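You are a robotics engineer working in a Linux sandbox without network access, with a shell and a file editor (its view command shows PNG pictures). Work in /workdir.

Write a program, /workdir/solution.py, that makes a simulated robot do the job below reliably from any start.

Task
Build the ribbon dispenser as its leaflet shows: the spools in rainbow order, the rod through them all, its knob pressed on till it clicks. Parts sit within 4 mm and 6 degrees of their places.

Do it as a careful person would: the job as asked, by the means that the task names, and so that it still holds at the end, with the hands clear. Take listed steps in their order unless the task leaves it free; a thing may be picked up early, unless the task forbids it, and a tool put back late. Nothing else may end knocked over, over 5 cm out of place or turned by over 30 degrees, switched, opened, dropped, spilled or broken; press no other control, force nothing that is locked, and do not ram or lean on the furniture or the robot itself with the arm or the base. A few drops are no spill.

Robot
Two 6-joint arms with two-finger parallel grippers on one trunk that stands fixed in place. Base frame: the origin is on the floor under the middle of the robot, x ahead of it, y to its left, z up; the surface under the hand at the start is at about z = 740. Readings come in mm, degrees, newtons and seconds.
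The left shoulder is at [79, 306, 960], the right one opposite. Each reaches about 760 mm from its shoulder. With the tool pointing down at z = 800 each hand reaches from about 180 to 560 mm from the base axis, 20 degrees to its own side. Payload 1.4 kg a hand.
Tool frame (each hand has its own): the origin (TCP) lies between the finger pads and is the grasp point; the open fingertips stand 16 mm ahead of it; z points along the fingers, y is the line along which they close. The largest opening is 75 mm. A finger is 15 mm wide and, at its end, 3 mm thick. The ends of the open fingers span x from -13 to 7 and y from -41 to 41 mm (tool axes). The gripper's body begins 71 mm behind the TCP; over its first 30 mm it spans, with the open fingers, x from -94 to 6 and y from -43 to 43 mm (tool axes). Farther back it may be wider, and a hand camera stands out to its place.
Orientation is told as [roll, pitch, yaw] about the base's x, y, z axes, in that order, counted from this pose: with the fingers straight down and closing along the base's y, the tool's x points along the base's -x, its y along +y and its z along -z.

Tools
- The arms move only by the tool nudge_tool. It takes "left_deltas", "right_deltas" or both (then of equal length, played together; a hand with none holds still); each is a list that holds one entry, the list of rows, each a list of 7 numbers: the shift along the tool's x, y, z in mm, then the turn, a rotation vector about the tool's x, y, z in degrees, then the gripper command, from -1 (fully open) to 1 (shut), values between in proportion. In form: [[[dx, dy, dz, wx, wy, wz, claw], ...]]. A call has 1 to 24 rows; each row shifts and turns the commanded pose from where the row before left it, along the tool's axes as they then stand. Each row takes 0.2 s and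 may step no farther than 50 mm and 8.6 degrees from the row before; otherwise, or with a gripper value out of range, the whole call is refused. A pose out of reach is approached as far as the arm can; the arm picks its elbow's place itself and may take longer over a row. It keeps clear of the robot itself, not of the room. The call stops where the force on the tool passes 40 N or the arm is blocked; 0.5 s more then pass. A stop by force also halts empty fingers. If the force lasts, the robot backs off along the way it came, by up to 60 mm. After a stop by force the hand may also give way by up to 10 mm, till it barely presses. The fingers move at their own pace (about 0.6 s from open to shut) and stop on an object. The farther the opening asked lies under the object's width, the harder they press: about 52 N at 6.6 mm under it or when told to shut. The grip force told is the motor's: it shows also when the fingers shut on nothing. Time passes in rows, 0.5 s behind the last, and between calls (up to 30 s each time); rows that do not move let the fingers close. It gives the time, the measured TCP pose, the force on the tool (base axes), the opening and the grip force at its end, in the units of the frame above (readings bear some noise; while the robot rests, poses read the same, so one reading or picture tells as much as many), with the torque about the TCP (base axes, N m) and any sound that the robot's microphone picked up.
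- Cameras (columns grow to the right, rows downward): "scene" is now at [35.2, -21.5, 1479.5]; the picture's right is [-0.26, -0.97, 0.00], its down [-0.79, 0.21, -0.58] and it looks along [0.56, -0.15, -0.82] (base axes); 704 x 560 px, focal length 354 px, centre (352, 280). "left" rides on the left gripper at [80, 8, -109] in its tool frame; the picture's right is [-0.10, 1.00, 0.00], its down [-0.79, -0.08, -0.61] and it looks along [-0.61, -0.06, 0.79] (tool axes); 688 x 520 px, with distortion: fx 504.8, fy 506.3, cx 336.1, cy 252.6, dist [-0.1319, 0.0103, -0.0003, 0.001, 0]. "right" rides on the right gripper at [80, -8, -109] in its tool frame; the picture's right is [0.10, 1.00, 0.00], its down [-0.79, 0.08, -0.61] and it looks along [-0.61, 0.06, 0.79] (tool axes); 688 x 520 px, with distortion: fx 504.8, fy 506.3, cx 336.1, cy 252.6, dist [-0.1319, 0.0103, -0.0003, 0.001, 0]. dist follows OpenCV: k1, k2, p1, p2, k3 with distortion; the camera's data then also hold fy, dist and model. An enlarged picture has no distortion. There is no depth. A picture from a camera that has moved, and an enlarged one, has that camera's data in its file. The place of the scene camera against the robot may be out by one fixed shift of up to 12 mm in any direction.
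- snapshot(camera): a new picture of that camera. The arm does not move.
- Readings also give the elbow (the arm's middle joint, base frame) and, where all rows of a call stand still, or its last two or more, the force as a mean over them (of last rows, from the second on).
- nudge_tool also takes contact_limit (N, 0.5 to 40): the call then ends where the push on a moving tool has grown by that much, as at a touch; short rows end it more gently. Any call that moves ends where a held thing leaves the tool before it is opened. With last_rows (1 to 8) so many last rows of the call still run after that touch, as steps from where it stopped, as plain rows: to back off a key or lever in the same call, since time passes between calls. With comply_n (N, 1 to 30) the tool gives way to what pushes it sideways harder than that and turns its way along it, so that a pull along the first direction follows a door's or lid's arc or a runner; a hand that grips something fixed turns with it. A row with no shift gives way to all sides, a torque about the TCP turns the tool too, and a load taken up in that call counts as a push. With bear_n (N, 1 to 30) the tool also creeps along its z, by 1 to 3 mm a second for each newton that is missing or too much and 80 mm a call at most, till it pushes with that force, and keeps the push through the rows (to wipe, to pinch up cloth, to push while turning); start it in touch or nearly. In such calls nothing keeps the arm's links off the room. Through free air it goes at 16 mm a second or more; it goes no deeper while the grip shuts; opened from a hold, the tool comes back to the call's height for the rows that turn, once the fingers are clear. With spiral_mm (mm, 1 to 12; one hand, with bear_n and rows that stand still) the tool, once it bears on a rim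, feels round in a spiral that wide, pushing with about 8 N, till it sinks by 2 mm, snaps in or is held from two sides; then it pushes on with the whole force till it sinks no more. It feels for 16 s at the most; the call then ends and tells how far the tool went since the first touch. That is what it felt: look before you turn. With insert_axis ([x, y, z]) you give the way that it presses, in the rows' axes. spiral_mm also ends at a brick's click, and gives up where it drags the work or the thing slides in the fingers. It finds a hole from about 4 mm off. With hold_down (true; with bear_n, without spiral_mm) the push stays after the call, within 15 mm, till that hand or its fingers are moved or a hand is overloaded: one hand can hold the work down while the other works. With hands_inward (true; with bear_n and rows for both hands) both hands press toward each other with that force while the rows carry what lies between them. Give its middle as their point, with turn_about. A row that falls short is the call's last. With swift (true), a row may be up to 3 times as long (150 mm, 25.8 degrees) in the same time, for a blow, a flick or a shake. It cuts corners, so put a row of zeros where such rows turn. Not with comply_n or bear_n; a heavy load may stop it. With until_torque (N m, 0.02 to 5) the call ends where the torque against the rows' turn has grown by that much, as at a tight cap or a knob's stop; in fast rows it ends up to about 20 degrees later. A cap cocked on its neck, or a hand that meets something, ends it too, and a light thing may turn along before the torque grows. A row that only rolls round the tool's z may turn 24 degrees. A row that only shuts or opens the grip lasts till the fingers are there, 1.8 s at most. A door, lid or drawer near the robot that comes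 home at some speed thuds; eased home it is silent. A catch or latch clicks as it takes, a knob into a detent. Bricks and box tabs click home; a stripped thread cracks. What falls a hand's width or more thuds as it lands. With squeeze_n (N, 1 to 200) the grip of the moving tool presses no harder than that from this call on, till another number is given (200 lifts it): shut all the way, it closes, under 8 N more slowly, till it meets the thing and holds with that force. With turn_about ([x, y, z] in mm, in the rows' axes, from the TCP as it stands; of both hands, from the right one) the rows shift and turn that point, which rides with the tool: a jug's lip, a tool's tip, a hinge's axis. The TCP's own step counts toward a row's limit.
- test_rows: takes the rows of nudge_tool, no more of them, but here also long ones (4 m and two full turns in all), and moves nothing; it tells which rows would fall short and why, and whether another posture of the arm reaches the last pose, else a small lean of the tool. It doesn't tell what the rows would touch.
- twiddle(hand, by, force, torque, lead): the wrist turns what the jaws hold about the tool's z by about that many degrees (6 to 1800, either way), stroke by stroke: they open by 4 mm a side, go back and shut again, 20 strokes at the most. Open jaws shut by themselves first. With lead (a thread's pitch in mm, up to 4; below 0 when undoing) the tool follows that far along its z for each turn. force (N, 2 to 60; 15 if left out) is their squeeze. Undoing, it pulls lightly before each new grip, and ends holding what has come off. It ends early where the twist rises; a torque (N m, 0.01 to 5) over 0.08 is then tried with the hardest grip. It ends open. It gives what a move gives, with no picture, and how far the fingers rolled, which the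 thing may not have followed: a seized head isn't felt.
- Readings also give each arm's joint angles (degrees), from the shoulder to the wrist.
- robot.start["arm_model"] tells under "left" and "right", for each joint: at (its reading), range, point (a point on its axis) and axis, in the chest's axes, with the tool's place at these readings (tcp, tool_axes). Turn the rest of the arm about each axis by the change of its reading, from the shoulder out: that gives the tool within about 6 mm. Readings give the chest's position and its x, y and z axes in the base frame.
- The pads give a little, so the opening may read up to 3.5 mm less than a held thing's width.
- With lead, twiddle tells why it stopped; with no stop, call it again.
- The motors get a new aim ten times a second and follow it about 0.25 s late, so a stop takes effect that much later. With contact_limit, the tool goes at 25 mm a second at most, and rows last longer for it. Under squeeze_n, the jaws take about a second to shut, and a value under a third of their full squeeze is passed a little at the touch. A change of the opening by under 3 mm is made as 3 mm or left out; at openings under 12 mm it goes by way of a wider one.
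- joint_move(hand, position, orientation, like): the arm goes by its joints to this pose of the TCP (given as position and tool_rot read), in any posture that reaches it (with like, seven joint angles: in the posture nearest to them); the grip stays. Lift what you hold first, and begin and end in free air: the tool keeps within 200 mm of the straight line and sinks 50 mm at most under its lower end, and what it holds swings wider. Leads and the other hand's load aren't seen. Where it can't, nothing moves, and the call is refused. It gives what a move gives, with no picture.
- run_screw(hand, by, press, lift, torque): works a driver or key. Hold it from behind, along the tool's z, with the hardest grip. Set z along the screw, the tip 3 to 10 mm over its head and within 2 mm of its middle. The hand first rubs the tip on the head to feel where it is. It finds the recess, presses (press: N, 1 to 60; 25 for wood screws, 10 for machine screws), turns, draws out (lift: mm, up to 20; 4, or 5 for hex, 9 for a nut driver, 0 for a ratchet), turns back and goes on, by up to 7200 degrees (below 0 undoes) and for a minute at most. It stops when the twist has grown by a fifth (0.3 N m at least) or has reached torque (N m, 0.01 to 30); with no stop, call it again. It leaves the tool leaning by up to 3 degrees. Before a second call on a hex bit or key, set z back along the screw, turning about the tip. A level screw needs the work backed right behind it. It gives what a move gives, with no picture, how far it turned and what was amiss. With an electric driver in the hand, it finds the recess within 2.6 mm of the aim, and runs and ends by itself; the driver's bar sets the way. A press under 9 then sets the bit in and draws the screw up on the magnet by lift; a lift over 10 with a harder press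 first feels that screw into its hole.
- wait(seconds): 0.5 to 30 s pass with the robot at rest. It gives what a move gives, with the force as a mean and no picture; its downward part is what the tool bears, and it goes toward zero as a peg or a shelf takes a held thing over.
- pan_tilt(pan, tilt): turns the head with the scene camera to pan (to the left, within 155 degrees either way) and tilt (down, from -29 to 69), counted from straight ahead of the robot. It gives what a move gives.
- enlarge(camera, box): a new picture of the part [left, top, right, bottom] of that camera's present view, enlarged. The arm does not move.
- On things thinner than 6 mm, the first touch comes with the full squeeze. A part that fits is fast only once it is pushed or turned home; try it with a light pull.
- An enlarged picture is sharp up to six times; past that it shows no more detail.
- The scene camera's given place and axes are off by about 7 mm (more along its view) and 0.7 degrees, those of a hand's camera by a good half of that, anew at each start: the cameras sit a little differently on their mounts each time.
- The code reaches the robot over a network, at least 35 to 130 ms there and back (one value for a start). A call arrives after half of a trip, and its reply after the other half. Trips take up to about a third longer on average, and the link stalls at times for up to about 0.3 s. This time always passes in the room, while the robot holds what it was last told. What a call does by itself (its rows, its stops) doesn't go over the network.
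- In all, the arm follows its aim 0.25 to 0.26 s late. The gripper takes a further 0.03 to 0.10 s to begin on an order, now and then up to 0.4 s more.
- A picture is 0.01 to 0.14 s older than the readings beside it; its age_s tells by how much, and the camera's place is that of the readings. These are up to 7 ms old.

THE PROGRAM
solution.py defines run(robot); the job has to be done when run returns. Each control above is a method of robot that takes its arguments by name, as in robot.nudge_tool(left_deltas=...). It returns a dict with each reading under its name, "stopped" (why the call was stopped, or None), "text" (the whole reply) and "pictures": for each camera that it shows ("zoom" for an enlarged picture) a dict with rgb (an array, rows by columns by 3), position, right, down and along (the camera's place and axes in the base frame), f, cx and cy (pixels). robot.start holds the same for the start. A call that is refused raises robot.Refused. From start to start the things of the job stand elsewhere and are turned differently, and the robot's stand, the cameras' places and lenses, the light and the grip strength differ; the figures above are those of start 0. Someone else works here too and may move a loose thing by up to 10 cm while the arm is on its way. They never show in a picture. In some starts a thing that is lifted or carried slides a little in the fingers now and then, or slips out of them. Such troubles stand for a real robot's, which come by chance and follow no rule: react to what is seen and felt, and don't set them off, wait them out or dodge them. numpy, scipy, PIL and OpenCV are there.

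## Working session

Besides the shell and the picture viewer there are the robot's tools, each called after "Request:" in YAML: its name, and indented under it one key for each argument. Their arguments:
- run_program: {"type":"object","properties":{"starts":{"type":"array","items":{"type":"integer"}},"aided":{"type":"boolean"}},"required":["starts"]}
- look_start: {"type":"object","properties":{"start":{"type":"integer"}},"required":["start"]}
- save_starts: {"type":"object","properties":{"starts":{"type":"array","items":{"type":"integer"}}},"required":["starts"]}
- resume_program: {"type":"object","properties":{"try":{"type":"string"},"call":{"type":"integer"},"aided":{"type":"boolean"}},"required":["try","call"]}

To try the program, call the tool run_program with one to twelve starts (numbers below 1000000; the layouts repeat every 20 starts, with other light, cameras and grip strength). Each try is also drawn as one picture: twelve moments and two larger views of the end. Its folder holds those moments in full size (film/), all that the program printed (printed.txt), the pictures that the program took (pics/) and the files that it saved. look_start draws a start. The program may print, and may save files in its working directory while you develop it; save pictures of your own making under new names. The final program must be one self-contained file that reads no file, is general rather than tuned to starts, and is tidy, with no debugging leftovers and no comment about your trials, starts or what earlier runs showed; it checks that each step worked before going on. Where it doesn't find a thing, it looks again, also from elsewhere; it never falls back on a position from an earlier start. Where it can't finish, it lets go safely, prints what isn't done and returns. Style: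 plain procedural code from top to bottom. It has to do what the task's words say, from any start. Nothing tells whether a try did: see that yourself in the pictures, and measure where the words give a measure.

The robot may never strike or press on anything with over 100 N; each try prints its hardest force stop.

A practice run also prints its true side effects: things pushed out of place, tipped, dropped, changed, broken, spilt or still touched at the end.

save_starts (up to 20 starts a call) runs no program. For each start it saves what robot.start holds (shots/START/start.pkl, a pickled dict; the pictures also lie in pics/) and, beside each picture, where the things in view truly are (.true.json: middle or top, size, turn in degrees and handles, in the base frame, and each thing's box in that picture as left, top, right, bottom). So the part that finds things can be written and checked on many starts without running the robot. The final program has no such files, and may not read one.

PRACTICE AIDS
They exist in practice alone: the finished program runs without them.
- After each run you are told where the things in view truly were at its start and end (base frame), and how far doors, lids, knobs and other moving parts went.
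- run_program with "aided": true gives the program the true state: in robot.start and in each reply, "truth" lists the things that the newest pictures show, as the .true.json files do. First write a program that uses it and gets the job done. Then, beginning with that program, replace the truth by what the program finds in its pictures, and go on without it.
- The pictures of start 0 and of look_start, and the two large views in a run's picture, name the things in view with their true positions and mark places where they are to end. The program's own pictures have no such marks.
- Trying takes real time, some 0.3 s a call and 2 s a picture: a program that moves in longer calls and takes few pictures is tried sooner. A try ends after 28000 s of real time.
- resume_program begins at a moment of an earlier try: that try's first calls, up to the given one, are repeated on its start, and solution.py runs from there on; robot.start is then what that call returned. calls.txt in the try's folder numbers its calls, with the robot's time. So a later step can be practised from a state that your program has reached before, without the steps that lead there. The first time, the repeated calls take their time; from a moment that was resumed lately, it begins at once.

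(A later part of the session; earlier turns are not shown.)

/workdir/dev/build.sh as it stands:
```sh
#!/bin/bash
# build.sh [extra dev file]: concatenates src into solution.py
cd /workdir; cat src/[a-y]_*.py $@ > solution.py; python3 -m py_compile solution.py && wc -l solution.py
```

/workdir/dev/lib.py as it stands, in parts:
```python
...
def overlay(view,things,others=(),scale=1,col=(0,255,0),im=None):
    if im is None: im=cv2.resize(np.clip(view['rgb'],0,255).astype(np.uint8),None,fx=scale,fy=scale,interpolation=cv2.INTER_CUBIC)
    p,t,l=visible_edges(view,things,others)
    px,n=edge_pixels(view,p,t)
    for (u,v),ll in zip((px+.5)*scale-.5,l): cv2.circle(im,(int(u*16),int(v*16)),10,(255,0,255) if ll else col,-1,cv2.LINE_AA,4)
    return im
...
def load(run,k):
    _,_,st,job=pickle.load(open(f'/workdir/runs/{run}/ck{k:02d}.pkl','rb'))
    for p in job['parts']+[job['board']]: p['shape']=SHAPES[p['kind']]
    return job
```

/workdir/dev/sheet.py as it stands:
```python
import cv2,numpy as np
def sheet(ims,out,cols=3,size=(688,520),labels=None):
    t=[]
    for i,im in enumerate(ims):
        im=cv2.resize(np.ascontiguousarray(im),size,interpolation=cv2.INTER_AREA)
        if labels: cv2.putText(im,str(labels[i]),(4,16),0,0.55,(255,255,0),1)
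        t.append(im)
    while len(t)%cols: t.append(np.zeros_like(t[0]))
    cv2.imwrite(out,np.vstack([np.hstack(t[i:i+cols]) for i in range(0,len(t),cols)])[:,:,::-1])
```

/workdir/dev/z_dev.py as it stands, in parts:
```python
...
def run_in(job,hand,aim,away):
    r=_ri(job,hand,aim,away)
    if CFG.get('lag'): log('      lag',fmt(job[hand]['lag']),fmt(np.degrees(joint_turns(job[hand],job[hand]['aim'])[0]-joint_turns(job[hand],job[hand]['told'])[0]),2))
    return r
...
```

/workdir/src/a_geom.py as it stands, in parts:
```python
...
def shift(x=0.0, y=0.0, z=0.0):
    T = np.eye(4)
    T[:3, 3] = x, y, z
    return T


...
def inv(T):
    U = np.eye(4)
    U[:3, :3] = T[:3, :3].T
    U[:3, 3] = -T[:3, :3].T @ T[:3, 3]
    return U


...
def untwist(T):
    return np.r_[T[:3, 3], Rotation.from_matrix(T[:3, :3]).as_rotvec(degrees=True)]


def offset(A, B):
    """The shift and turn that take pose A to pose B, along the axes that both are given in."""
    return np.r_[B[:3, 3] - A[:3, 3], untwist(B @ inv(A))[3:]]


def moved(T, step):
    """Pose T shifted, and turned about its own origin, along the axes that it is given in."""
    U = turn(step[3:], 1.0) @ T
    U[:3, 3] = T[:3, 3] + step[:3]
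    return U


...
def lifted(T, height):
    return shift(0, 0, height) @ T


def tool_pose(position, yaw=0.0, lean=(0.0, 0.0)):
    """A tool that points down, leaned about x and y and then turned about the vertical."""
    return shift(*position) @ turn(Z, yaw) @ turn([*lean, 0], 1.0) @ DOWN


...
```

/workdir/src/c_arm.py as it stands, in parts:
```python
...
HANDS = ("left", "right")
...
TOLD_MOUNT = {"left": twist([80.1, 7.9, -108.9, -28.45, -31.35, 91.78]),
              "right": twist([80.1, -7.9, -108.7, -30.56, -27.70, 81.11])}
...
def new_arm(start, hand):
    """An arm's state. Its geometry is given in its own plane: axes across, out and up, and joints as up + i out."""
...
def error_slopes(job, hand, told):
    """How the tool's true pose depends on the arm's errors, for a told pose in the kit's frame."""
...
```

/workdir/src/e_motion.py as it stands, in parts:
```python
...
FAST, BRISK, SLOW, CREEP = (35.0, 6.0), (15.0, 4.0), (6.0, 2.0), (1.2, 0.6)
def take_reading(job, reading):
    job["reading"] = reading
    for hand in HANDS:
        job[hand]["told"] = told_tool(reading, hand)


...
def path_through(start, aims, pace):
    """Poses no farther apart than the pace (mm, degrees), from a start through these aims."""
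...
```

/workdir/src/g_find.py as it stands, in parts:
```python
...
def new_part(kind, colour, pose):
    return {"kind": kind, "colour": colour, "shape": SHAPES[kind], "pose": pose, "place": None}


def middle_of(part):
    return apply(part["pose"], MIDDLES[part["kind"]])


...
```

View /workdir/pics/a.png

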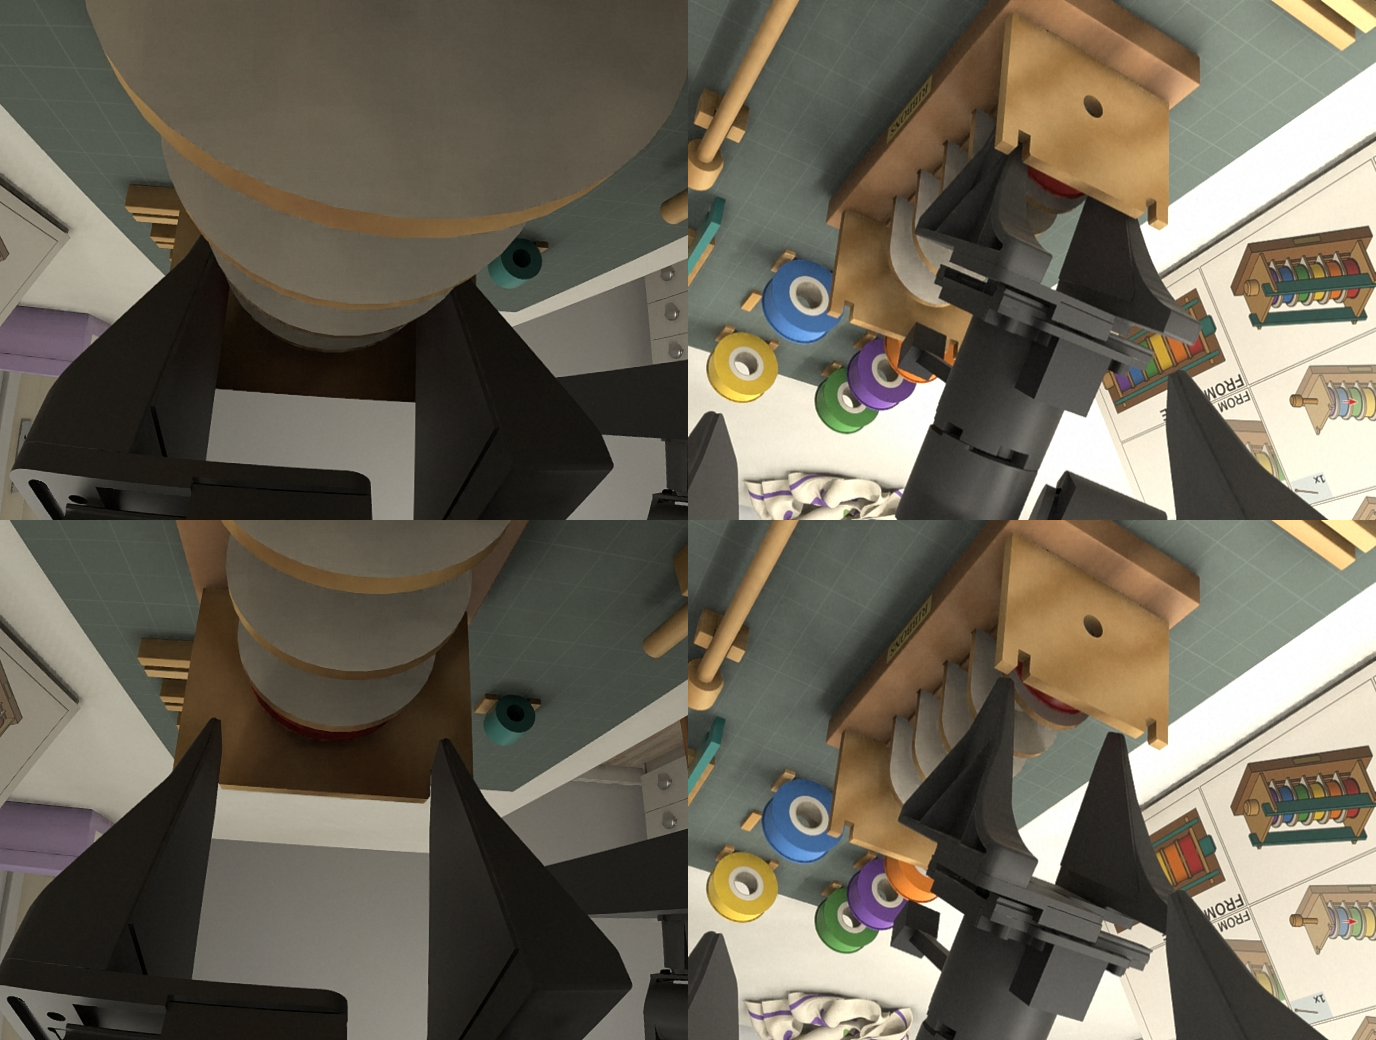

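```bash
cd /workdir; sed -n '/== step 0 /,/== step 1 /p' runs/022_start84/log.txt | cut -c1-170 | head -32; sed -n 3,28p runs/022_start84/trace.txt | cut -d'|' -f1; sed -n 3,28p runs/022_start84/stiff.txt | cut -d' ' -f1-6
```

```text
== step 0 at call 19 clock 45.5 real 74
  #19 take left wood plate cost 1.3 [25 315 76 -0 -0 -30] -> [0 91 84 0 0 -30]
   #20 SHORT left[551 241 889 4 -6 -31]->[547 245 884 4 -5 -28]
      WHY every row is in reach
   #22 SHORT left[373 305 945 6 -3 1]->[379 303 963 6 -3 3]
      WHY every row is in reach
  #25 LOOKROUND ('plate', 'wood')
missing []
  #30 take left wood plate cost 1.7 [5 315 76 -0 -0 -25] -> [-20 91 84 0 0 -25]
   #32 SHORT left[526 243 898 5 -6 -26]->[530 243 892 5 -5 -23]
      WHY every row is in reach
   #36 look free 1 q0.77 m[0.66] at [24.8 315.5 0.0 0.2 0.0 -0.1] tool [-19.6 0.9 129.4] w19.8 F[-2 -1 0]
   #38 look free 1 q0.83 m[0.67] at [24.8 315.1 0.0 -0.1 0.0 -0.0] tool [-17.7 -3.0 101.9] w19.8 F[-2 -0 0]
   #40 look free 1 q0.81 m[0.68] at [25.0 315.0 0.0 -0.1 -0.1 -0.0] tool [-20.0 -0.4 100.2] w19.8 F[-0 -0 -0]
   #42 look free 1 q0.83 m[0.68] at [25.0 314.9 0.0 -0.1 -0.1 -0.0] tool [-20.3 -0.9 77.5] w19.8 F[-1 1 1]
     #47 view left m0.81 jump [2.1 0.2 6.7 -0.6 -0.6 0.2]
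   #48 look held 1 q0.78 m[0.81 0.69] at [-6.4 95.1 113.3 -0.7 -0.2 0.4] slid [0.0 0.0 0.0 -0.0 -0.0 0.0] w5.2 F[3 -1 -0]
     #50 view left m0.82 jump [-3.5 0.3 3.0 -0.4 0.0 0.1]
   #51 look held 1 q0.79 m[0.82 0.75] at [3.5 88.3 27.1 -0.3 -4.6 -0.3] slid [0.0 0.0 0.0 0.0 0.0 0.0] w5.2 F[-0 0 0]
   #54 look held 1 q0.78 m[0.79 0.75] at [2.2 91.4 27.2 -0.0 -5.1 0.2] slid [-0.0 -0.0 0.0 0.0 -0.0 -0.0] w5.2 F[1 -0 2]
   #58 look held 1 q0.81 m[0.83 0.74] at [-0.2 90.9 8.1 0.4 -0.7 0.1] slid [-0.0 -0.0 0.0 0.0 -0.0 -0.0] w5.2 F[-1 0 2]
   #64 look free 1 q0.83 m[0.74 0.69] at [-0.0 90.9 8.3 0.0 -0.0 0.1] tool [-25.1 1.6 111.7] w14.2 F[-2 2 -2]
   #64 look free 1 q0.83 m[0.74 0.69] at [-0.0 90.9 8.3 0.0 -0.0 0.1] tool [-25.1 1.6 111.7] w14.2 F[-2 2 -2]
  #64 take right wood plate cost 1.7 [-0 91 84 0 0 -35] -> [0 -91 84 0 0 -35]
   #69 look free 1 q0.84 m[0.77] at [-0.5 91.1 8.1 0.0 0.4 0.1] tool [2.4 -0.7 132.3] w19.8 F[0 -1 0]
   #71 look free 1 q0.77 m[0.74] at [-0.3 90.7 8.1 -0.0 -0.1 0.1] tool [-0.7 4.2 102.6] w19.8 F[-1 0 1]
   #73 look free 1 q0.83 m[0.76] at [0.7 91.0 8.0 0.1 -0.3 0.0] tool [-0.9 -0.8 95.2] w19.8 F[2 1 0]
   #75 look free 1 q0.80 m[0.76] at [1.2 91.0 7.6 0.1 -0.4 -0.0] tool [-1.9 1.2 103.1] w19.8 F[-0 -0 -0]
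   #77 look free 1 q0.84 m[0.76] at [1.6 91.1 7.5 0.1 -0.4 -0.0] tool [0.8 0.5 79.3] w19.8 F[-1 -1 1]
   #83 look held 1 q0.84 m[0.83 0.86] at [-3.5 -91.3 99.6 -0.2 1.0 0.0] slid [0.0 0.0 0.0 0.0 -0.0 -0.0] w5.0 F[-0 0 -1]
   #86 look held 1 q0.85 m[0.77 0.84] at [6.2 -90.2 31.5 -0.1 -5.9 -0.2] slid [-0.0 0.0 0.0 -0.0 -0.0 -0.0] w5.0 F[0 0 1]
   #89 look held 1 q0.84 m[0.76 0.84] at [1.5 -89.9 26.5 0.4 -4.9 0.1] slid [0.0 0.0 0.0 -0.0 0.0 0.0] w5.0 F[-0 0 0]
8 nudge 20.9 l21 [467.7 21.5 979.8][-1.0 -17.6 -19.9]F[-6.1 4.5 -3.1]w75.1 g0.1 
10 nudge 25.4 l14 [455.1 150.1 980.0][-4.3 0.2 29.6]F[-6.0 1.5 -2.9]w75.1 g0.1 
12 nudge 31.3 l20 [362.5 171.9 1047.3][-5.7 -36.7 -53.1]F[5.2 0.5 2.8]w75.1 g0.1 
14 nudge 35.7 r18 [363.0 172.5 1047.2][-5.8 -36.7 -53.0]F[0.9 -0.1 -0.4]w75.1 g0.1 
16 nudge 40.0 r13 [363.0 172.6 1047.2][-5.7 -36.7 -52.9]F[1.0 -0.7 -0.5]w75.1 g0.2 
18 nudge 45.5 r22 [363.0 172.6 1047.3][-5.7 -36.7 -53.0]F[-0.2 0.9 -0.7]w75.1 g0.0 
20 nudge 50.4 l15 [550.7 240.6 888.8][-7.2 -31.1 6.0]F[-0.7 0.0 -0.3]w20.0 g0.1 
22 nudge 53.2 l11 [372.6 305.1 944.8][-3.5 0.7 6.3]F[1.6 -0.4 -0.3]w20.0 g0.2 
24 nudge 54.4 l2 [372.4 305.1 944.7][-3.5 0.8 6.3]F[-0.8 -0.1 -0.2]w30.1 g0.0 
25 nudge 55.8 l4 [370.5 305.5 994.0][-3.5 1.0 6.3]F[-0.8 -0.4 -1.4]w30.1 g0.0 
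26 nudge 59.4 l13 [227.0 537.9 982.5][-3.2 -0.2 40.9]F[-0.3 1.1 1.7]w74.3 g0.1 
27 nudge 64.6 r23 [226.9 537.9 982.5][-3.2 -0.2 40.9]F[0.4 -0.3 0.0]w74.3 g0.1 
31 nudge 71.6 r23 [226.8 537.9 982.5][-3.2 -0.2 41.0]F[-0.1 0.6 -0.6]w74.3 g0.0 
32 nudge 75.8 l18 [526.5 242.9 897.5][-6.7 -25.7 6.5]F[-2.1 0.9 -0.8]w19.8 g0.0 
34 nudge 78.6 l11 [373.6 301.5 946.4][-3.4 0.6 5.8]F[-0.5 0.2 -0.2]w19.8 g0.0 
35 nudge 81.4 l11 [525.4 246.6 878.0][-6.6 -26.2 5.8]F[-1.5 -0.8 0.2]w19.8 g0.1 
37 nudge 83.7 l8 [527.6 242.9 850.2][-5.7 -25.1 5.5]F[-2.0 -0.1 0.4]w19.8 g0.0 
39 nudge 85.8 l7 [525.3 245.6 848.1][-5.8 -24.9 5.8]F[-0.4 -0.1 -0.2]w19.8 g0.0 
41 nudge 87.4 l4 [525.5 244.8 825.5][-5.8 -24.9 5.8]F[-0.6 0.8 0.7]w19.8 g0.1 
43 nudge 88.7 l2 [524.9 245.6 822.8][-5.8 -25.0 6.2]F[1.4 0.8 1.7]w5.2 g57.9 
44 nudge 89.9 l3 [520.3 245.6 828.6][-5.7 -24.0 6.3]F[-3.2 0.4 -2.3]w5.2 g57.9 
46 nudge 94.0 l17 [491.9 25.6 936.5][-6.4 -23.5 6.5]F[2.8 -0.8 -0.1]w5.2 g57.6 
49 nudge 98.0 l12 [496.9 18.3 847.0][-6.3 -27.9 5.9]F[-0.3 0.4 0.2]w5.2 g58.1 
52 nudge 100.5 l7 [495.2 21.0 846.8][-6.1 -28.5 6.3]F[0.8 -0.1 1.5]w5.2 g58.2 
55 nudge 106.5 l24 [492.3 20.0 831.8][-6.2 -28.8 6.4]F[1.9 -2.2 1.4]w5.2 g57.8 
56 nudge 110.2 l16 [499.0 21.2 829.6][-5.2 -24.1 6.1]F[-0.8 0.0 2.0]w5.2 g58.4 
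-0.15 2.7 -4.48 4.5 -0.02 0.21
0.09 5.91 -10.11 7.33 -0.13 -0.1
-0.02 4.15 -6.28 5.31 -0.23 0.05
0.03 -0.01 0.24 -0.23 -0.1 0.0
0.04 2.28 -3.69 2.63 0.07 0.1
0.16 1.24 -2.22 1.7 0.09 0.22
-0.26 3.28 -7.67 7.49 -0.71 0.08
-0.62 3.73 -5.89 5.07 -1.09 -0.7
-0.63 3.68 -5.86 5.0 -1.1 -0.7
-0.57 4.91 -7.76 5.55 -1.1 -0.64
-2.5 1.82 -5.88 5.08 -2.97 -2.68
0.5 0.91 -2.03 1.88 0.86 0.74
0.25 1.86 -2.57 1.91 -0.11 -0.24
-0.37 3.84 -10.31 9.65 -0.74 -0.19
-0.32 4.03 -10.87 9.51 -0.66 -0.55
-0.44 3.11 -8.98 9.13 -0.88 -0.77
-0.31 2.22 -7.64 8.85 -0.99 -0.74
-0.3 1.95 -7.43 8.92 -0.95 -0.7
-0.2 1.46 -6.46 8.28 -0.84 -0.62
-0.26 1.42 -7.09 9.07 -0.68 -0.32
-0.13 0.91 -7.71 9.09 -0.86 -0.37
0.59 11.05 -23.87 15.85 0.81 -0.06
0.34 2.91 -9.22 9.22 0.41 -0.58
0.36 2.7 -8.49 8.83 0.58 -0.56
0.61 4.06 -10.0 9.17 1.49 -0.17
0.53 3.2 -9.19 9.06 0.8 -0.38
```

```bash
cd /workdir; grep -h -i "fall short" runs/021*/*.txt | cut -c1-420 | sort | uniq | awk 'NR%6==1' | head -6; grep -h -i -c "in reach" runs/021*/*.txt; sed -n '/== step 13 /,/== step 14 /p' runs/022_start27/log.txt | cut -c1-170 | head -8; grep -n "missing" runs/022_start*/log.txt | grep -v "missing \[\]" | cut -c1-200 | awk -F: '{print $1, $3}' | uniq | head -40
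```

```text
right hand would fall short: row 2 (row 2: the arm would meet the robot's body; short by 5.0 mm and 0.0 degrees; no clear posture reaches the last pose from here; it does with the tool turned by [-11.0, 11.0, 0.0] degrees about the base axes)
0
0
== step 13 at call 436 clock 616.0 real 959
  #438 LOOKROUND ('rod', 'wood')
missing []
  #445 take right wood rod cost 9.3 [-135 -116 20 90 0 -40] -> [0 -110 52 88 5 -40]
   #450 look free 1 q0.86 m[0.67] at [-135.2 -9.9 16.7 0.1 -0.0 0.1] tool [1.4 -106.8 54.9] w38.2 F[-1 -1 2]
   #452 look free 1 q0.91 m[0.63] at [-135.1 -10.6 16.9 0.1 -0.0 0.1] tool [-0.5 -107.4 27.3] w38.2 F[-0 -0 1]
     #454 view right m0.52 jump [0.8 -0.0 -0.2 0.0 0.0 0.1]
   #454 look free 1 q0.76 m[0.52] at [-134.0 -10.2 16.3 -0.2 0.1 -0.4] tool [1.1 -107.3 3.5] w38.2 F[0 0 1]
runs/022_start58/log.txt missing [('rail', 'teal')]
runs/022_start58/log.txt missing [('rail', 'teal')] kit [388.7 -77.7 742.0 0.0 0.0 0.0]
runs/022_start90/log.txt missing [('divider', 'white')]
```

```bash
cd /workdir; sed -n '/== step 2 /,/== step 3 /p' runs/022_start90/log.txt | cut -c1-150 | head -8; ls runs/022_start90/fm*; python3 - <<'E'
import sys;sys.path.insert(0,'dev')
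from lib import *
for f in sorted(glob.glob('runs/022_start90/fm*.pkl'),key=lambda f:int(f.split('fm')[1][:-4]))[:5]:
    v,parts=pickle.load(open(f,'rb'))
    print(f,[(middle_of(p).round().astype(int).tolist(),round(p['quality'],2)) for p in parts if p['kind']=='divider'])
job=load('022_start27',13)
for p in job['parts']:
    if p['kind'] in('rod','rail','knob'): print(p['kind'],untwist(p['pose']),p['quality'])
print(untwist(job['board']['pose']))
E
```

```text
== step 2 at call 108 clock 165.9 real 249
  #108 take left white divider cost 13.8 [-38 114 57 -0 0 -60] -> [-18 -60 64 0 0 -60]
   #110 look free 1 q0.70 m[0.73] at [-19.6 100.2 -0.5 -0.1 0.1 -6.7] tool [-17.9 8.5 114.1] w18.0 F[1 -1 2]
   #112 look free 0 q0.42 m[0.62] at [-19.6 100.2 -0.5 -0.1 0.1 -6.7] tool [-17.3 2.6 82.2] w18.0 F[-1 1 2]
  #114 LOOKROUND ('divider', 'white')
missing [('divider', 'white')]
  #120 take right white divider cost 1.7 [-36 215 63 -0 0 -35] -> [-12 -60 71 0 0 -35]
   #124 look free 1 q0.73 m[0.72] at [-24.2 215.0 -0.0 -0.0 -0.3 -0.1] tool [-12.3 -1.3 115.5] w18.2 F[0 1 1]
runs/022_start90/fm11.pkl
runs/022_start90/fm120.pkl
runs/022_start90/fm17.pkl
runs/022_start90/fm254.pkl
runs/022_start90/fm341.pkl
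runs/022_start90/fm363.pkl
runs/022_start90/fm7.pkl
runs/022_start90/fm7.pkl [([71, 170, 37], 0.83), ([-20, 114, 37], 0.8), ([-24, 261, 37], 0.89), ([-24, 216, 37], 0.82), ([72, 216, 37], 0.84)]
runs/022_start90/fm11.pkl [([71, 170, 37], 0.83), ([-20, 114, 37], 0.8), ([-24, 260, 37], 0.89), ([-24, 215, 37], 0.82), ([70, 215, 37], 0.84)]
runs/022_start90/fm17.pkl [([71, 170, 37], 0.83), ([-20, 114, 37], 0.8), ([-24, 260, 37], 0.89), ([-24, 215, 37], 0.82), ([70, 215, 37], 0.84)]
runs/022_start90/fm120.pkl [([71, 170, 37], 0.83), ([-24, 261, 37], 0.89), ([-24, 215, 37], 0.82), ([72, 216, 37], 0.84)]
runs/022_start90/fm254.pkl [([0, 0, 45], 0.91), ([0, -30, 45], 0.88), ([-1, -60, 45], 0.83), ([1, 30, 45], 0.9), ([71, 260, 37], 0.82)]
rod [-133.18  -10.01   10.29   -0.27    0.01    0.02] 0.7945633983858791
rail [-159.04 -265.35   -0.03   -0.17   -2.93    0.01] 0.8858218948072544
rail [-109.43 -264.87    0.06   -0.36   -1.58   -0.09] 0.8249147111911135
knob [-109.97  200.12   11.96    0.64    0.05   -0.3 ] 0.7421535357977418
[0. 0. 0. 0. 0. 0.]
```

```bash
cd /workdir; python3 - <<'E'
import sys;sys.path.insert(0,'dev')
from lib import *
v,parts=pickle.load(open('runs/022_start90/fm7.pkl','rb'))
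a=overlay(v,parts,[new_part('board','board',np.eye(4))])
v2,parts=pickle.load(open('runs/022_start58/fm7.pkl','rb'))
b=overlay(v2,parts,[new_part('board','board',np.eye(4))])
print(a.shape,b.shape)
sheet([a,b],'pics/a.png',1,(1300,640))
E
```

```text
(646, 1650, 3) (698, 1740, 3)
```

View /workdir/pics/a.png

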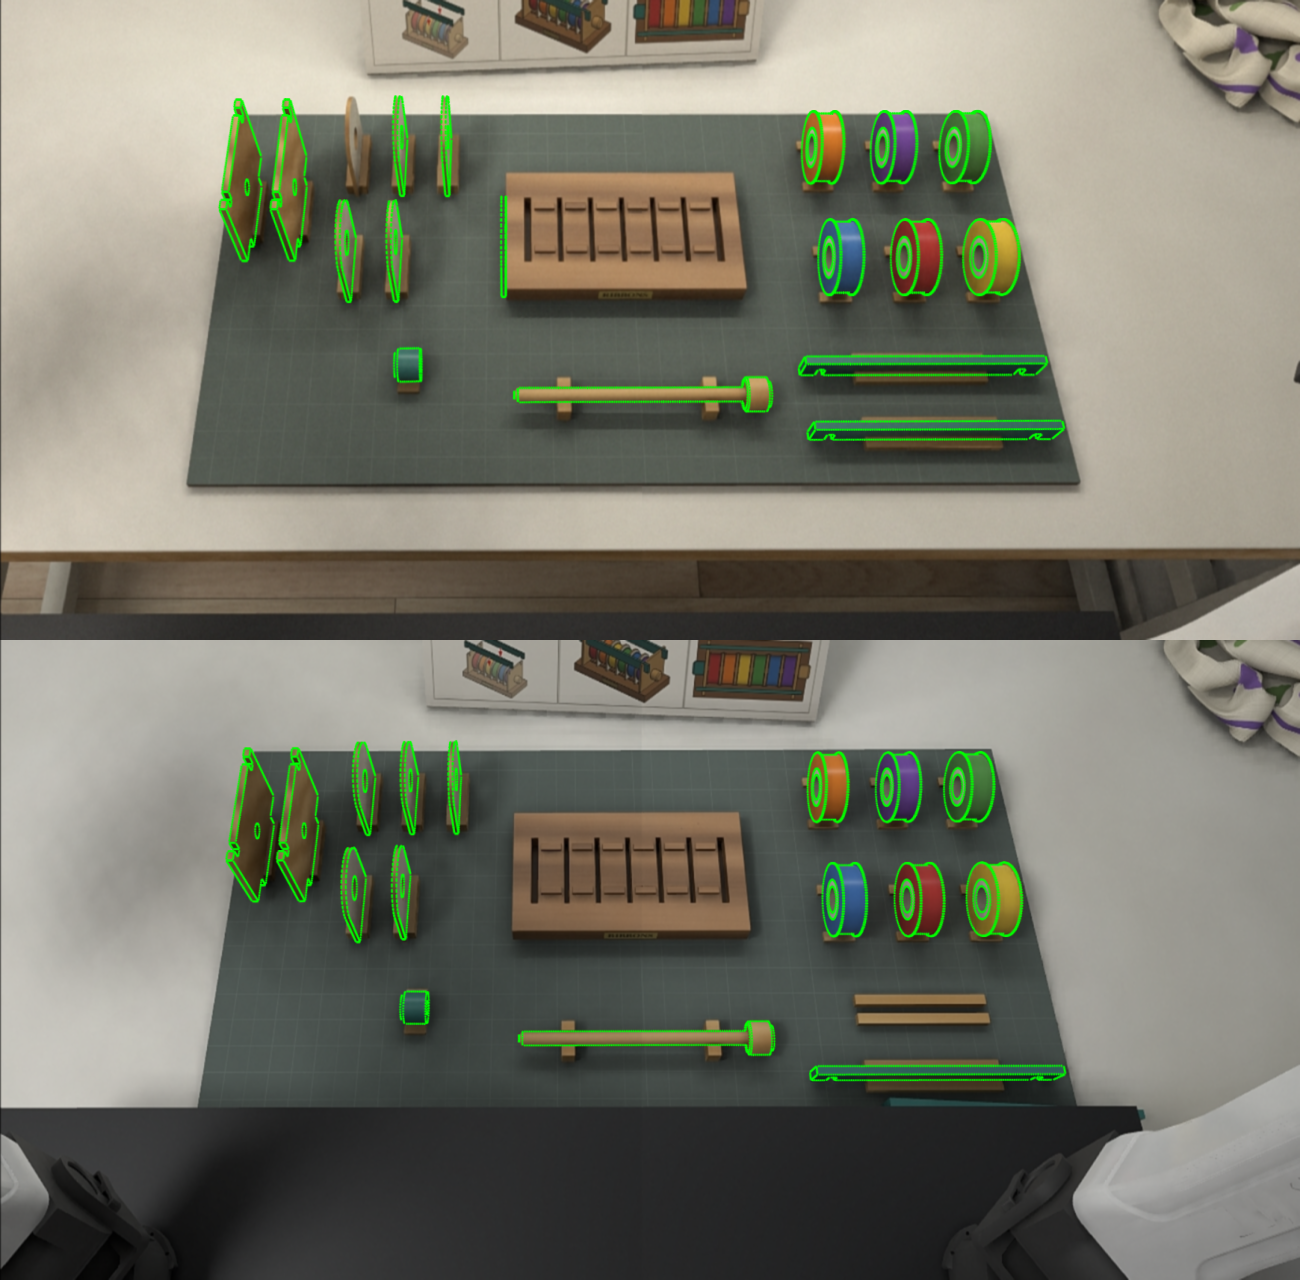

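```bash
cd /workdir; cat > dev/t17.py <<'E'
import sys;sys.path.insert(0,'/workdir/dev')
from lib import *
import re
for run in sys.argv[1:]:
    C=[int(l.split()[0]) for l in open(f'runs/{run}/calls.txt') if l.split()[-1] in('snapshot','enlarge')]
    F=sorted(glob.glob(f'runs/{run}/pics/*.png'),key=lambda f:int(f.split('/')[-1].split('_')[0]))[3:]
    tr={}
    for l in open(f'runs/{run}/trace.txt'):
        n=np.array([x.split() for x in re.findall(r'\[(.*?)\]',l)],float);tr[int(l.split()[0])]=(l.split()[3],n)
    D=[];ages=[]
    for c,f in zip(C,F):
        h=f.split('_')[-1][:-4]
        if h in HANDS and c-1 in tr and tr[c-1][0][0]==h[0]:
            d=json.load(open(f[:-3]+'json'));T=shift(*d['position']);T[:3,:3]=np.c_[d['right'],d['down'],d['along']]
            D.append((T@inv(TOLD_MOUNT[h]))[:3,3]-tr[c-1][1][0 if h=='left' else 3]);ages.append(d['age_s'])
    D=np.array(D);print(run,len(D),'mean',D.mean(0),'sd',D.std(0),'p90',np.percentile(np.abs(D),90,axis=0),'age',np.mean(ages).round(3))
E
python3 dev/t17.py 022_start61 022_start51 022_start45 022_start48 022_start84 022_start90 022_start33
```

```text
022_start61 108 mean [-0.2  -0.41 -1.46] sd [0.49 0.52 1.6 ] p90 [0.62 1.11 3.53] age 0.04
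022_start51 106 mean [-0.12 -0.04  0.16] sd [0.25 0.54 0.3 ] p90 [0.44 0.83 0.53] age 0.104
022_start45 123 mean [ 0.06 -0.02  0.18] sd [0.3  0.23 0.22] p90 [0.46 0.38 0.44] age 0.04
022_start48 187 mean [-0.33 -0.11 -0.14] sd [0.34 0.36 0.21] p90 [0.73 0.57 0.4 ] age 0.036
022_start84 87 mean [-0.24  0.27 -0.16] sd [0.23 0.3  0.21] p90 [0.55 0.63 0.35] age 0.038
022_start90 125 mean [-0.14 -0.26 -0.23] sd [0.27 0.56 0.28] p90 [0.47 1.01 0.56] age 0.033
022_start33 106 mean [-0.05 -0.47  0.07] sd [0.18 0.22 0.18] p90 [0.33 0.7  0.32] age 0.118
```

```bash
cd /workdir; cat > dev/p5.py <<'E'


np.set_printoptions(precision=1,suppress=True,linewidth=220)
def run(robot):
    job = {"robot": robot, "kit": np.eye(4), **{hand: new_arm(robot.start, hand) for hand in HANDS}}
    take_reading(job, robot.start);h='right';arm=job[h]
    def go(path):
        for first in range(0,len(path),24):
            rows=[]
            for aim in path[first:first+24]: rows.append([*untwist(inv(arm['aim'])@aim).tolist(),-1.0]);arm['aim']=aim
            take_reading(job,robot.nudge_tool(right_deltas=[rows]))
    def snap():
        p=robot.snapshot(camera=h)['pictures'][h];T=shift(*p['position']);T[:3,:3]=np.c_[p['right'],p['down'],p['along']];return T@inv(TOLD_MOUNT[h])
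    r=robot.test_rows(right_deltas=[[[-45,0,0,0,0,0,-1]]*12]);print({k:v for k,v in r.items()})
    rng=np.random.default_rng(1)
    for P in (tool_pose((380,50,930),90,(0,-35)),tool_pose((520,-20,930),0,(0,-35))):
        go(path_through(arm['aim'],[lifted(P,40)],FAST))
        J=error_slopes(job,h,P)[:,:6]
        run_in(job,h,P,12*Z);a=offset(P,arm['told'])[:3];print('settle',a,*[offset(P,snap())[:3] for _ in range(7)]);take_reading(job,robot.wait(seconds=2));print(offset(P,arm['told'])[:3])
        steps=rng.normal(size=(6,6))*[3,3,3,.5,.5,.5]
        for method in ('runin','dither','dither2','plain'):
            res=[];res2=[]
            for s in steps:
                go(path_through(arm['aim'],[moved(P,s*3)],BRISK))
                if method=='runin': run_in(job,h,P,12*Z)
                elif method=='plain': go(path_through(arm['aim'],[P],SLOW))
                else:
                    w=np.array([.5,1,1.2,-1.2,.6,.6])*(1 if method=='dither' else 1)
                    w[2]=-abs(w[2]);w[3]=abs(w[3])
                    amps=[1,1,-.85,-.85,.7,.7,-.58,-.58,.46,.46,-.35,-.35,.25,.25,-.15,-.15,0] if method=='dither' else [1.6,-1.5,1.35,-1.2,1.05,-.9,.75,-.6,.45,-.3,.15,0]
                    go(path_through(arm['aim'],[P],BRISK)+[moved(P,J@w*a) for a in amps])
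                res.append(offset(P,arm['told']));take_reading(job,robot.wait(seconds=0.6));res2.append(offset(P,arm['told']))
            print(method,'mean',np.mean(res,0)[:3],'sd',np.std(res,0),'later',np.mean(res2,0)[:3],np.std(res2,0))
        print('dither vector',J@w)
    P=tool_pose((400,-250,960),0);r=robot.joint_move(hand=h,position=P[:3,3].tolist(),orientation=[0,0,0]);print(r['right_position'],r['right_tool_rot'])
E
dev/build.sh dev/p5.py
```

```text
1717 solution.py
```

Request:
run_program:
  starts: [61,51,84]

```text
start 61: the program ran to its end; ended at 236 s after 166 calls; force stops 0; side effects: none; picture: runs/023_start61/film.png
truly, at the start (base frame, mm): wooden end plate middle [395.0, 340.0, 788.0], turned -90.0 degrees; wooden end plate middle [395.0, 295.0, 788.0], turned -90.0 degrees; white divider middle [440.0, 240.0, 783.0], turned -90.0 degrees; white divider middle [440.0, 195.0, 783.0], turned -90.0 degrees; white divider middle [440.0, 150.0, 783.0], turned -90.0 degrees; white divider middle [345.0, 240.0, 783.0], turned -90.0 degrees; white divider middle [345.0, 195.0, 783.0], turned -90.0 degrees; red satin spool middle [340.0, -290.0, 774.0], turned -180.0 degrees; orange satin spool middle [440.0, -220.0, 774.0], turned -180.0 degrees; yellow satin spool middle [340.0, -360.0, 774.0], turned -180.0 degrees; green satin spool middle [440.0, -360.0, 774.0], turned -180.0 degrees; blue satin spool middle [340.0, -220.0, 774.0], turned -180.0 degrees; purple satin spool middle [440.0, -290.0, 774.0], turned -180.0 degrees; wooden spool rod middle [235.0, -29.0, 762.0], turned -16.0 degrees; teal notched rail middle [283.0, -246.0, 756.0], turned -88.0 degrees; teal notched rail middle [210.0, -285.0,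 756.0], turned -90.0 degrees
truly, at the end (base frame, mm): wooden end plate middle [395.0, 340.0, 788.0], turned -90.0 degrees; wooden end plate middle [395.0, 295.0, 788.0], turned -90.0 degrees; white divider middle [440.0, 240.0, 783.0], turned -90.0 degrees; white divider middle [440.0, 195.0, 783.0], turned -90.0 degrees; white divider middle [440.0, 150.0, 783.0], turned -90.0 degrees; white divider middle [345.0, 240.0, 783.0], turned -90.0 degrees; white divider middle [345.0, 195.0, 783.0], turned -90.0 degrees; red satin spool middle [340.0, -290.0, 774.0], turned -180.0 degrees; orange satin spool middle [440.0, -220.0, 774.0], turned -180.0 degrees; yellow satin spool middle [340.0, -360.0, 774.0], turned -180.0 degrees; green satin spool middle [440.0, -360.0, 774.0], turned -180.0 degrees; blue satin spool middle [340.0, -220.0, 774.0], turned -180.0 degrees; purple satin spool middle [440.0, -290.0, 774.0], turned -180.0 degrees; wooden spool rod middle [235.0, -29.0, 762.0], turned -16.0 degrees; teal notched rail middle [283.0, -246.0, 756.0], turned -88.0 degrees; teal notched rail middle [210.0, -285.0, 756.0], turned -90.0 degrees
{'stopped': None, 'text': 'right hand would fall short: row 2, 3, 4, 5, 6, 7, 8, 9, 10, 11, 12 (row 2: joint 4 at its end (1 is at the shoulder); short by 42.0 mm and 0.0 degrees; no clear posture reaches the last pose from here)', 'right hand would fall short': 'row 2, 3, 4, 5, 6, 7, 8, 9, 10, 11, 12 (row 2: joint 4 at its end (1 is at the shoulder); short by 42.0 mm and 0.0 degrees; no clear posture reaches the last pose from here)', 'pictures': {}}
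settle [-20.2 -52.   53.3] [-20.9 -53.6  50. ] [-20.9 -53.6  50. ] [-20.9 -53.6  50. ] [-20.9 -53.6  50. ] [-20.9 -53.6  50. ] [-20.9 -53.6  50. ] [-20.9 -53.6  50. ]
[-20.2 -52.   53.3]
runin mean [-21.9 -44.2  45.2] sd [2.  5.1 1.6 1.1 0.2 2.4] later [-21.9 -44.2  45.1] [2.  5.1 1.6 1.1 0.2 2.4]
dither mean [-25.8 -46.   34.9] sd [0.5 0.2 0.4 0.2 0.1 0.1] later [-25.8 -46.1  34.9] [0.5 0.2 0.4 0.1 0.1 0.1]
dither2 mean [-26.9 -46.5  33.9] sd [0.6 0.3 0.2 0.1 0.1 0.1] later [-26.9 -46.5  33.9] [0.6 0.3 0.2 0.1 0.1 0.1]
plain mean [-28.2 -46.6  33.6] sd [0.5 0.6 0.8 0.1 0.1 0.1] later [-28.2 -46.5  33.6] [0.5 0.5 0.9 0.1 0.1 0.1]
dither vector [-2.1  1.8 -3.1 -1.1  0.7 -0.2]
settle [-53.7 -83.3  41.8] [-55.1 -83.   38.1] [-55.1 -83.   38.1] [-55.1 -83.   38.1] [-55.1 -83.   38.1] [-55.1 -83.   38.1] [-55.1 -83.   38.1] [-55.1 -83.   38.1]
[-53.7 -83.4  41.8]
runin mean [0.3 0.2 0.1] sd [0.6 0.3 1.3 0.1 0.1 0.1] later [0.3 0.2 0.1] [0.6 0.3 1.3 0.1 0.1 0.1]
dither mean [ 0.7 -0.5  0.8] sd [0.4 0.4 1.8 0.1 0.1 0.1] later [ 0.7 -0.5  0.7] [0.4 0.4 1.8 0.1 0.1 0.1]
dither2 mean [0.5 0.5 0.4] sd [0.2 0.5 1.2 0.1 0.1 0. ] later [0.5 0.5 0.5] [0.2 0.3 1.1 0.1 0.  0. ]
plain mean [ 0.1  0.6 -0.3] sd [0.9 0.9 2.9 0.3 0.4 0.1] later [ 0.1  0.6 -0.1] [0.9 1.  2.7 0.2 0.4 0.1]
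dither vector [-2.1  2.6 -3.4 -0.7  0.5 -0.3]
[400.5, -251.3, 959.1] [-0.6, 0.1, -0.1]

start 51: the program ran to its end; ended at 243 s after 166 calls; force stops 0; side effects: none; picture: runs/023_start51/film.png
truly, at the start (base frame, mm): wooden end plate middle [545.0, 340.0, 788.0], turned -90.0 degrees; wooden end plate middle [545.0, 295.0, 788.0], turned -90.0 degrees; white divider middle [590.0, 240.0, 783.0], turned -90.0 degrees; white divider middle [590.0, 195.0, 783.0], turned -90.0 degrees; white divider middle [590.0, 150.0, 783.0], turned -90.0 degrees; white divider middle [495.0, 240.0, 783.0], turned -90.0 degrees; white divider middle [495.0, 195.0, 783.0], turned -90.0 degrees; red satin spool middle [490.0, -290.0, 774.0], turned -180.0 degrees; orange satin spool middle [590.0, -220.0, 774.0], turned -180.0 degrees; yellow satin spool middle [490.0, -360.0, 774.0], turned -180.0 degrees; green satin spool middle [590.0, -360.0, 774.0], turned -180.0 degrees; blue satin spool middle [490.0, -220.0, 774.0], turned -180.0 degrees; purple satin spool middle [590.0, -290.0, 774.0], turned -180.0 degrees; wooden spool rod middle [385.0, -29.0, 762.0], turned -16.0 degrees; teal notched rail middle [410.0, -285.0, 756.0], turned -90.0 degrees; teal notched rail middle [328.0, -271.0, 756.0], turned -89.0 degrees
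truly, at the end (base frame, mm): wooden end plate middle [545.0, 340.0, 788.0], turned -90.0 degrees; wooden end plate middle [545.0, 295.0, 788.0], turned -90.0 degrees; white divider middle [590.0, 240.0, 783.0], turned -90.0 degrees; white divider middle [590.0, 195.0, 783.0], turned -90.0 degrees; white divider middle [590.0, 150.0, 783.0], turned -90.0 degrees; white divider middle [495.0, 240.0, 783.0], turned -90.0 degrees; white divider middle [495.0, 195.0, 783.0], turned -90.0 degrees; red satin spool middle [490.0, -290.0, 774.0], turned -180.0 degrees; orange satin spool middle [590.0, -220.0, 774.0], turned -180.0 degrees; yellow satin spool middle [490.0, -360.0, 774.0], turned -180.0 degrees; green satin spool middle [590.0, -360.0, 774.0], turned -180.0 degrees; blue satin spool middle [490.0, -220.0, 774.0], turned -180.0 degrees; purple satin spool middle [590.0, -290.0, 774.0], turned -180.0 degrees; wooden spool rod middle [385.0, -29.0, 762.0], turned -16.0 degrees; teal notched rail middle [410.0, -285.0, 756.0], turned -90.0 degrees; teal notched rail middle [328.0, -271.0, 756.0], turned -89.0 degrees
{'stopped': None, 'text': 'right hand would fall short: row 5, 6, 7, 8, 9, 10, 11, 12 (row 5: joint 4 at its end (1 is at the shoulder); short by 46.0 mm and 0.0 degrees; no clear posture reaches the last pose from here)', 'right hand would fall short': 'row 5, 6, 7, 8, 9, 10, 11, 12 (row 5: joint 4 at its end (1 is at the shoulder); short by 46.0 mm and 0.0 degrees; no clear posture reaches the last pose from here)', 'pictures': {}}
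settle [-0.1  0.5  3.5] [-0.7 -0.2  3.2] [-0.7 -0.2  3.2] [-0.7 -0.2  3.2] [-0.7 -0.2  3.2] [-0.7 -0.2  3.2] [-0.7 -0.2  3.2] [-0.7 -0.2  3.1]
[-0.2  0.4  3.3]
runin mean [-0.9  0.2  1.1] sd [0.4 0.2 0.8 0.1 0.2 0.1] later [-0.9  0.2  1.1] [0.3 0.2 0.9 0.1 0.2 0.1]
dither mean [-0.2 -0.  -1.5] sd [0.6 0.4 0.6 0.1 0.1 0.1] later [-0.1 -0.1 -1.4] [0.4 0.2 0.6 0.1 0.1 0.1]
dither2 mean [-0.5 -0.2 -1. ] sd [0.3 0.5 0.2 0.1 0.1 0.1] later [-0.7 -0.1 -1. ] [0.5 0.5 0.2 0.1 0.1 0.1]
plain mean [-2.4  0.6 -1.4] sd [0.7 0.4 2.3 0.2 0.2 0.1] later [-2.1  0.4 -1.5] [0.6 0.2 2.2 0.2 0.2 0.1]
dither vector [-2.1  1.7 -3.1 -1.1  0.7 -0.2]
settle [-2.3  0.2 -3.7] [-2.7  0.2 -3.4] [-2.8  0.3 -3.4] [-2.8  0.3 -3.3] [-2.9  0.4 -3.1] [-2.9  0.4 -3.1] [-2.9  0.4 -3.1] [-2.9  0.4 -3.1]
[-2.4  0.4 -3.3]
runin mean [-1.5  0.1 -1.5] sd [0.5 0.3 1.8 0.1 0.2 0.1] later [-1.5  0.  -1.6] [0.5 0.3 1.8 0.2 0.2 0.1]
dither mean [-0.7 -0.6 -1.8] sd [0.3 0.6 0.6 0.1 0.1 0.1] later [-0.8 -0.5 -1.7] [0.3 0.3 0.5 0.1 0.1 0.1]
dither2 mean [-1.7 -0.6 -1.6] sd [0.4 0.5 1.1 0.2 0.1 0.1] later [-1.7 -0.6 -1.6] [0.4 0.5 1.1 0.2 0.1 0.1]
plain mean [-1.6 -0.5 -2.9] sd [1.1 1.1 2.6 0.2 0.4 0.1] later [-1.8 -0.5 -3.1] [1.1 1.1 2.7 0.2 0.3 0.1]
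dither vector [-2.1  2.7 -3.4 -0.7  0.5 -0.3]
[400.4, -251.2, 958.9] [-0.1, 0.0, -0.3]

start 84: the program ran to its end; ended at 241 s after 166 calls; force stops 0; side effects: none; picture: runs/023_start84/film.png
truly, at the start (base frame, mm): wooden end plate middle [545.0, 290.0, 788.0], turned -90.0 degrees; wooden end plate middle [545.0, 245.0, 788.0], turned -90.0 degrees; white divider middle [590.0, 190.0, 783.0], turned -90.0 degrees; white divider middle [590.0, 145.0, 783.0], turned -90.0 degrees; white divider middle [590.0, 100.0, 783.0], turned -90.0 degrees; white divider middle [495.0, 190.0, 783.0], turned -90.0 degrees; white divider middle [495.0, 145.0, 783.0], turned -90.0 degrees; red satin spool middle [490.0, -340.0, 774.0], turned 180.0 degrees; orange satin spool middle [590.0, -270.0, 774.0], turned 180.0 degrees; yellow satin spool middle [490.0, -410.0, 774.0], turned 180.0 degrees; green satin spool middle [590.0, -410.0, 774.0], turned 180.0 degrees; blue satin spool middle [490.0, -270.0, 774.0], turned 180.0 degrees; wooden spool rod middle [385.0, -79.0, 762.0], turned -16.0 degrees; teal notched rail middle [410.0, -335.0, 756.0], turned -90.0 degrees; teal notched rail middle [360.0, -335.0, 756.0], turned -90.0 degrees; teal end knob middle [410.0, 130.0, 758.0], turned -89.0 degrees
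truly, at the end (base frame, mm): wooden end plate middle [545.0, 290.0, 788.0], turned -90.0 degrees; wooden end plate middle [545.0, 245.0, 788.0], turned -90.0 degrees; white divider middle [590.0, 190.0, 783.0], turned -90.0 degrees; white divider middle [590.0, 145.0, 783.0], turned -90.0 degrees; white divider middle [590.0, 100.0, 783.0], turned -90.0 degrees; white divider middle [495.0, 190.0, 783.0], turned -90.0 degrees; white divider middle [495.0, 145.0, 783.0], turned -90.0 degrees; red satin spool middle [490.0, -340.0, 774.0], turned 180.0 degrees; orange satin spool middle [590.0, -270.0, 774.0], turned 180.0 degrees; yellow satin spool middle [490.0, -410.0, 774.0], turned 180.0 degrees; green satin spool middle [590.0, -410.0, 774.0], turned 180.0 degrees; blue satin spool middle [490.0, -270.0, 774.0], turned 180.0 degrees; purple satin spool middle [590.0, -340.0, 774.0], turned 180.0 degrees; wooden spool rod middle [385.0, -79.0, 762.0], turned -16.0 degrees; teal notched rail middle [410.0, -335.0, 756.0], turned -90.0 degrees; teal notched rail middle [360.0, -335.0, 756.0], turned -90.0 degrees
{'stopped': None, 'text': 'right hand would fall short: row 3, 4, 5, 6, 7, 8, 9, 10, 11, 12 (row 3: joint 4 at its end (1 is at the shoulder); short by 23.0 mm and 0.0 degrees; no clear posture reaches the last pose from here)', 'right hand would fall short': 'row 3, 4, 5, 6, 7, 8, 9, 10, 11, 12 (row 3: joint 4 at its end (1 is at the shoulder); short by 23.0 mm and 0.0 degrees; no clear posture reaches the last pose from here)', 'pictures': {}}
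settle [-1.   1.   1.5] [-1.   1.   1.2] [-0.8  0.6  0.8] [-0.6  0.7  0.7] [-0.5  0.6  0.7] [-0.5  0.6  0.7] [-0.5  0.6  0.7] [-0.5  0.6  0.7]
[-0.5  0.5  0.9]
runin mean [-0.6  1.   1.2] sd [0.7 0.3 0.5 0.1 0.1 0.1] later [-0.6  0.9  1.1] [0.7 0.4 0.4 0.1 0.1 0.1]
dither mean [-0.5  0.8 -1.4] sd [0.3 0.3 0.8 0.1 0.1 0.1] later [-0.5  0.7 -1.4] [0.2 0.3 0.8 0.1 0.1 0.1]
dither2 mean [-0.2  0.6 -1.2] sd [0.4 0.4 0.7 0.1 0.1 0.1] later [-0.3  0.6 -1.2] [0.4 0.4 0.7 0.1 0.1 0.1]
plain mean [-1.4  1.4 -0.6] sd [0.5 0.4 1.3 0.3 0.2 0.2] later [-1.3  1.2 -0.8] [0.5 0.4 1.4 0.4 0.2 0.1]
dither vector [-2.1  1.8 -3.1 -1.1  0.7 -0.2]
settle [-0.5  2.3  1.1] [-0.6  2.4  1. ] [-0.4  2.   0.8] [-0.3  1.8  0.8] [-0.3  1.8  0.7] [-0.3  1.8  0.7] [-0.3  1.8  0.7] [-0.3  1.8  0.7]
[-0.2  1.3  0.9]
runin mean [-0.1  0.4 -2.2] sd [0.5 0.3 1.9 0.2 0.2 0.2] later [-0.2  0.5 -2.1] [0.6 0.3 1.8 0.2 0.2 0.2]
dither mean [ 0.1  0.6 -1.9] sd [0.3 0.4 1.7 0.1 0.1 0.1] later [ 0.2  0.4 -2. ] [0.4 0.3 1.7 0.1 0.1 0.1]
dither2 mean [-0.   0.8 -1.5] sd [0.5 0.3 1.2 0.1 0.1 0.1] later [-0.   0.8 -1.6] [0.5 0.4 1.1 0.1 0.1 0.1]
plain mean [-0.6  0.7 -3.1] sd [0.9 1.3 3.  0.3 0.3 0.2] later [-0.6  0.7 -3.2] [0.9 1.3 3.2 0.3 0.3 0.2]
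dither vector [-2.1  2.6 -3.4 -0.7  0.5 -0.3]
[400.4, -251.6, 958.8] [-0.3, 0.2, 0.0]
```

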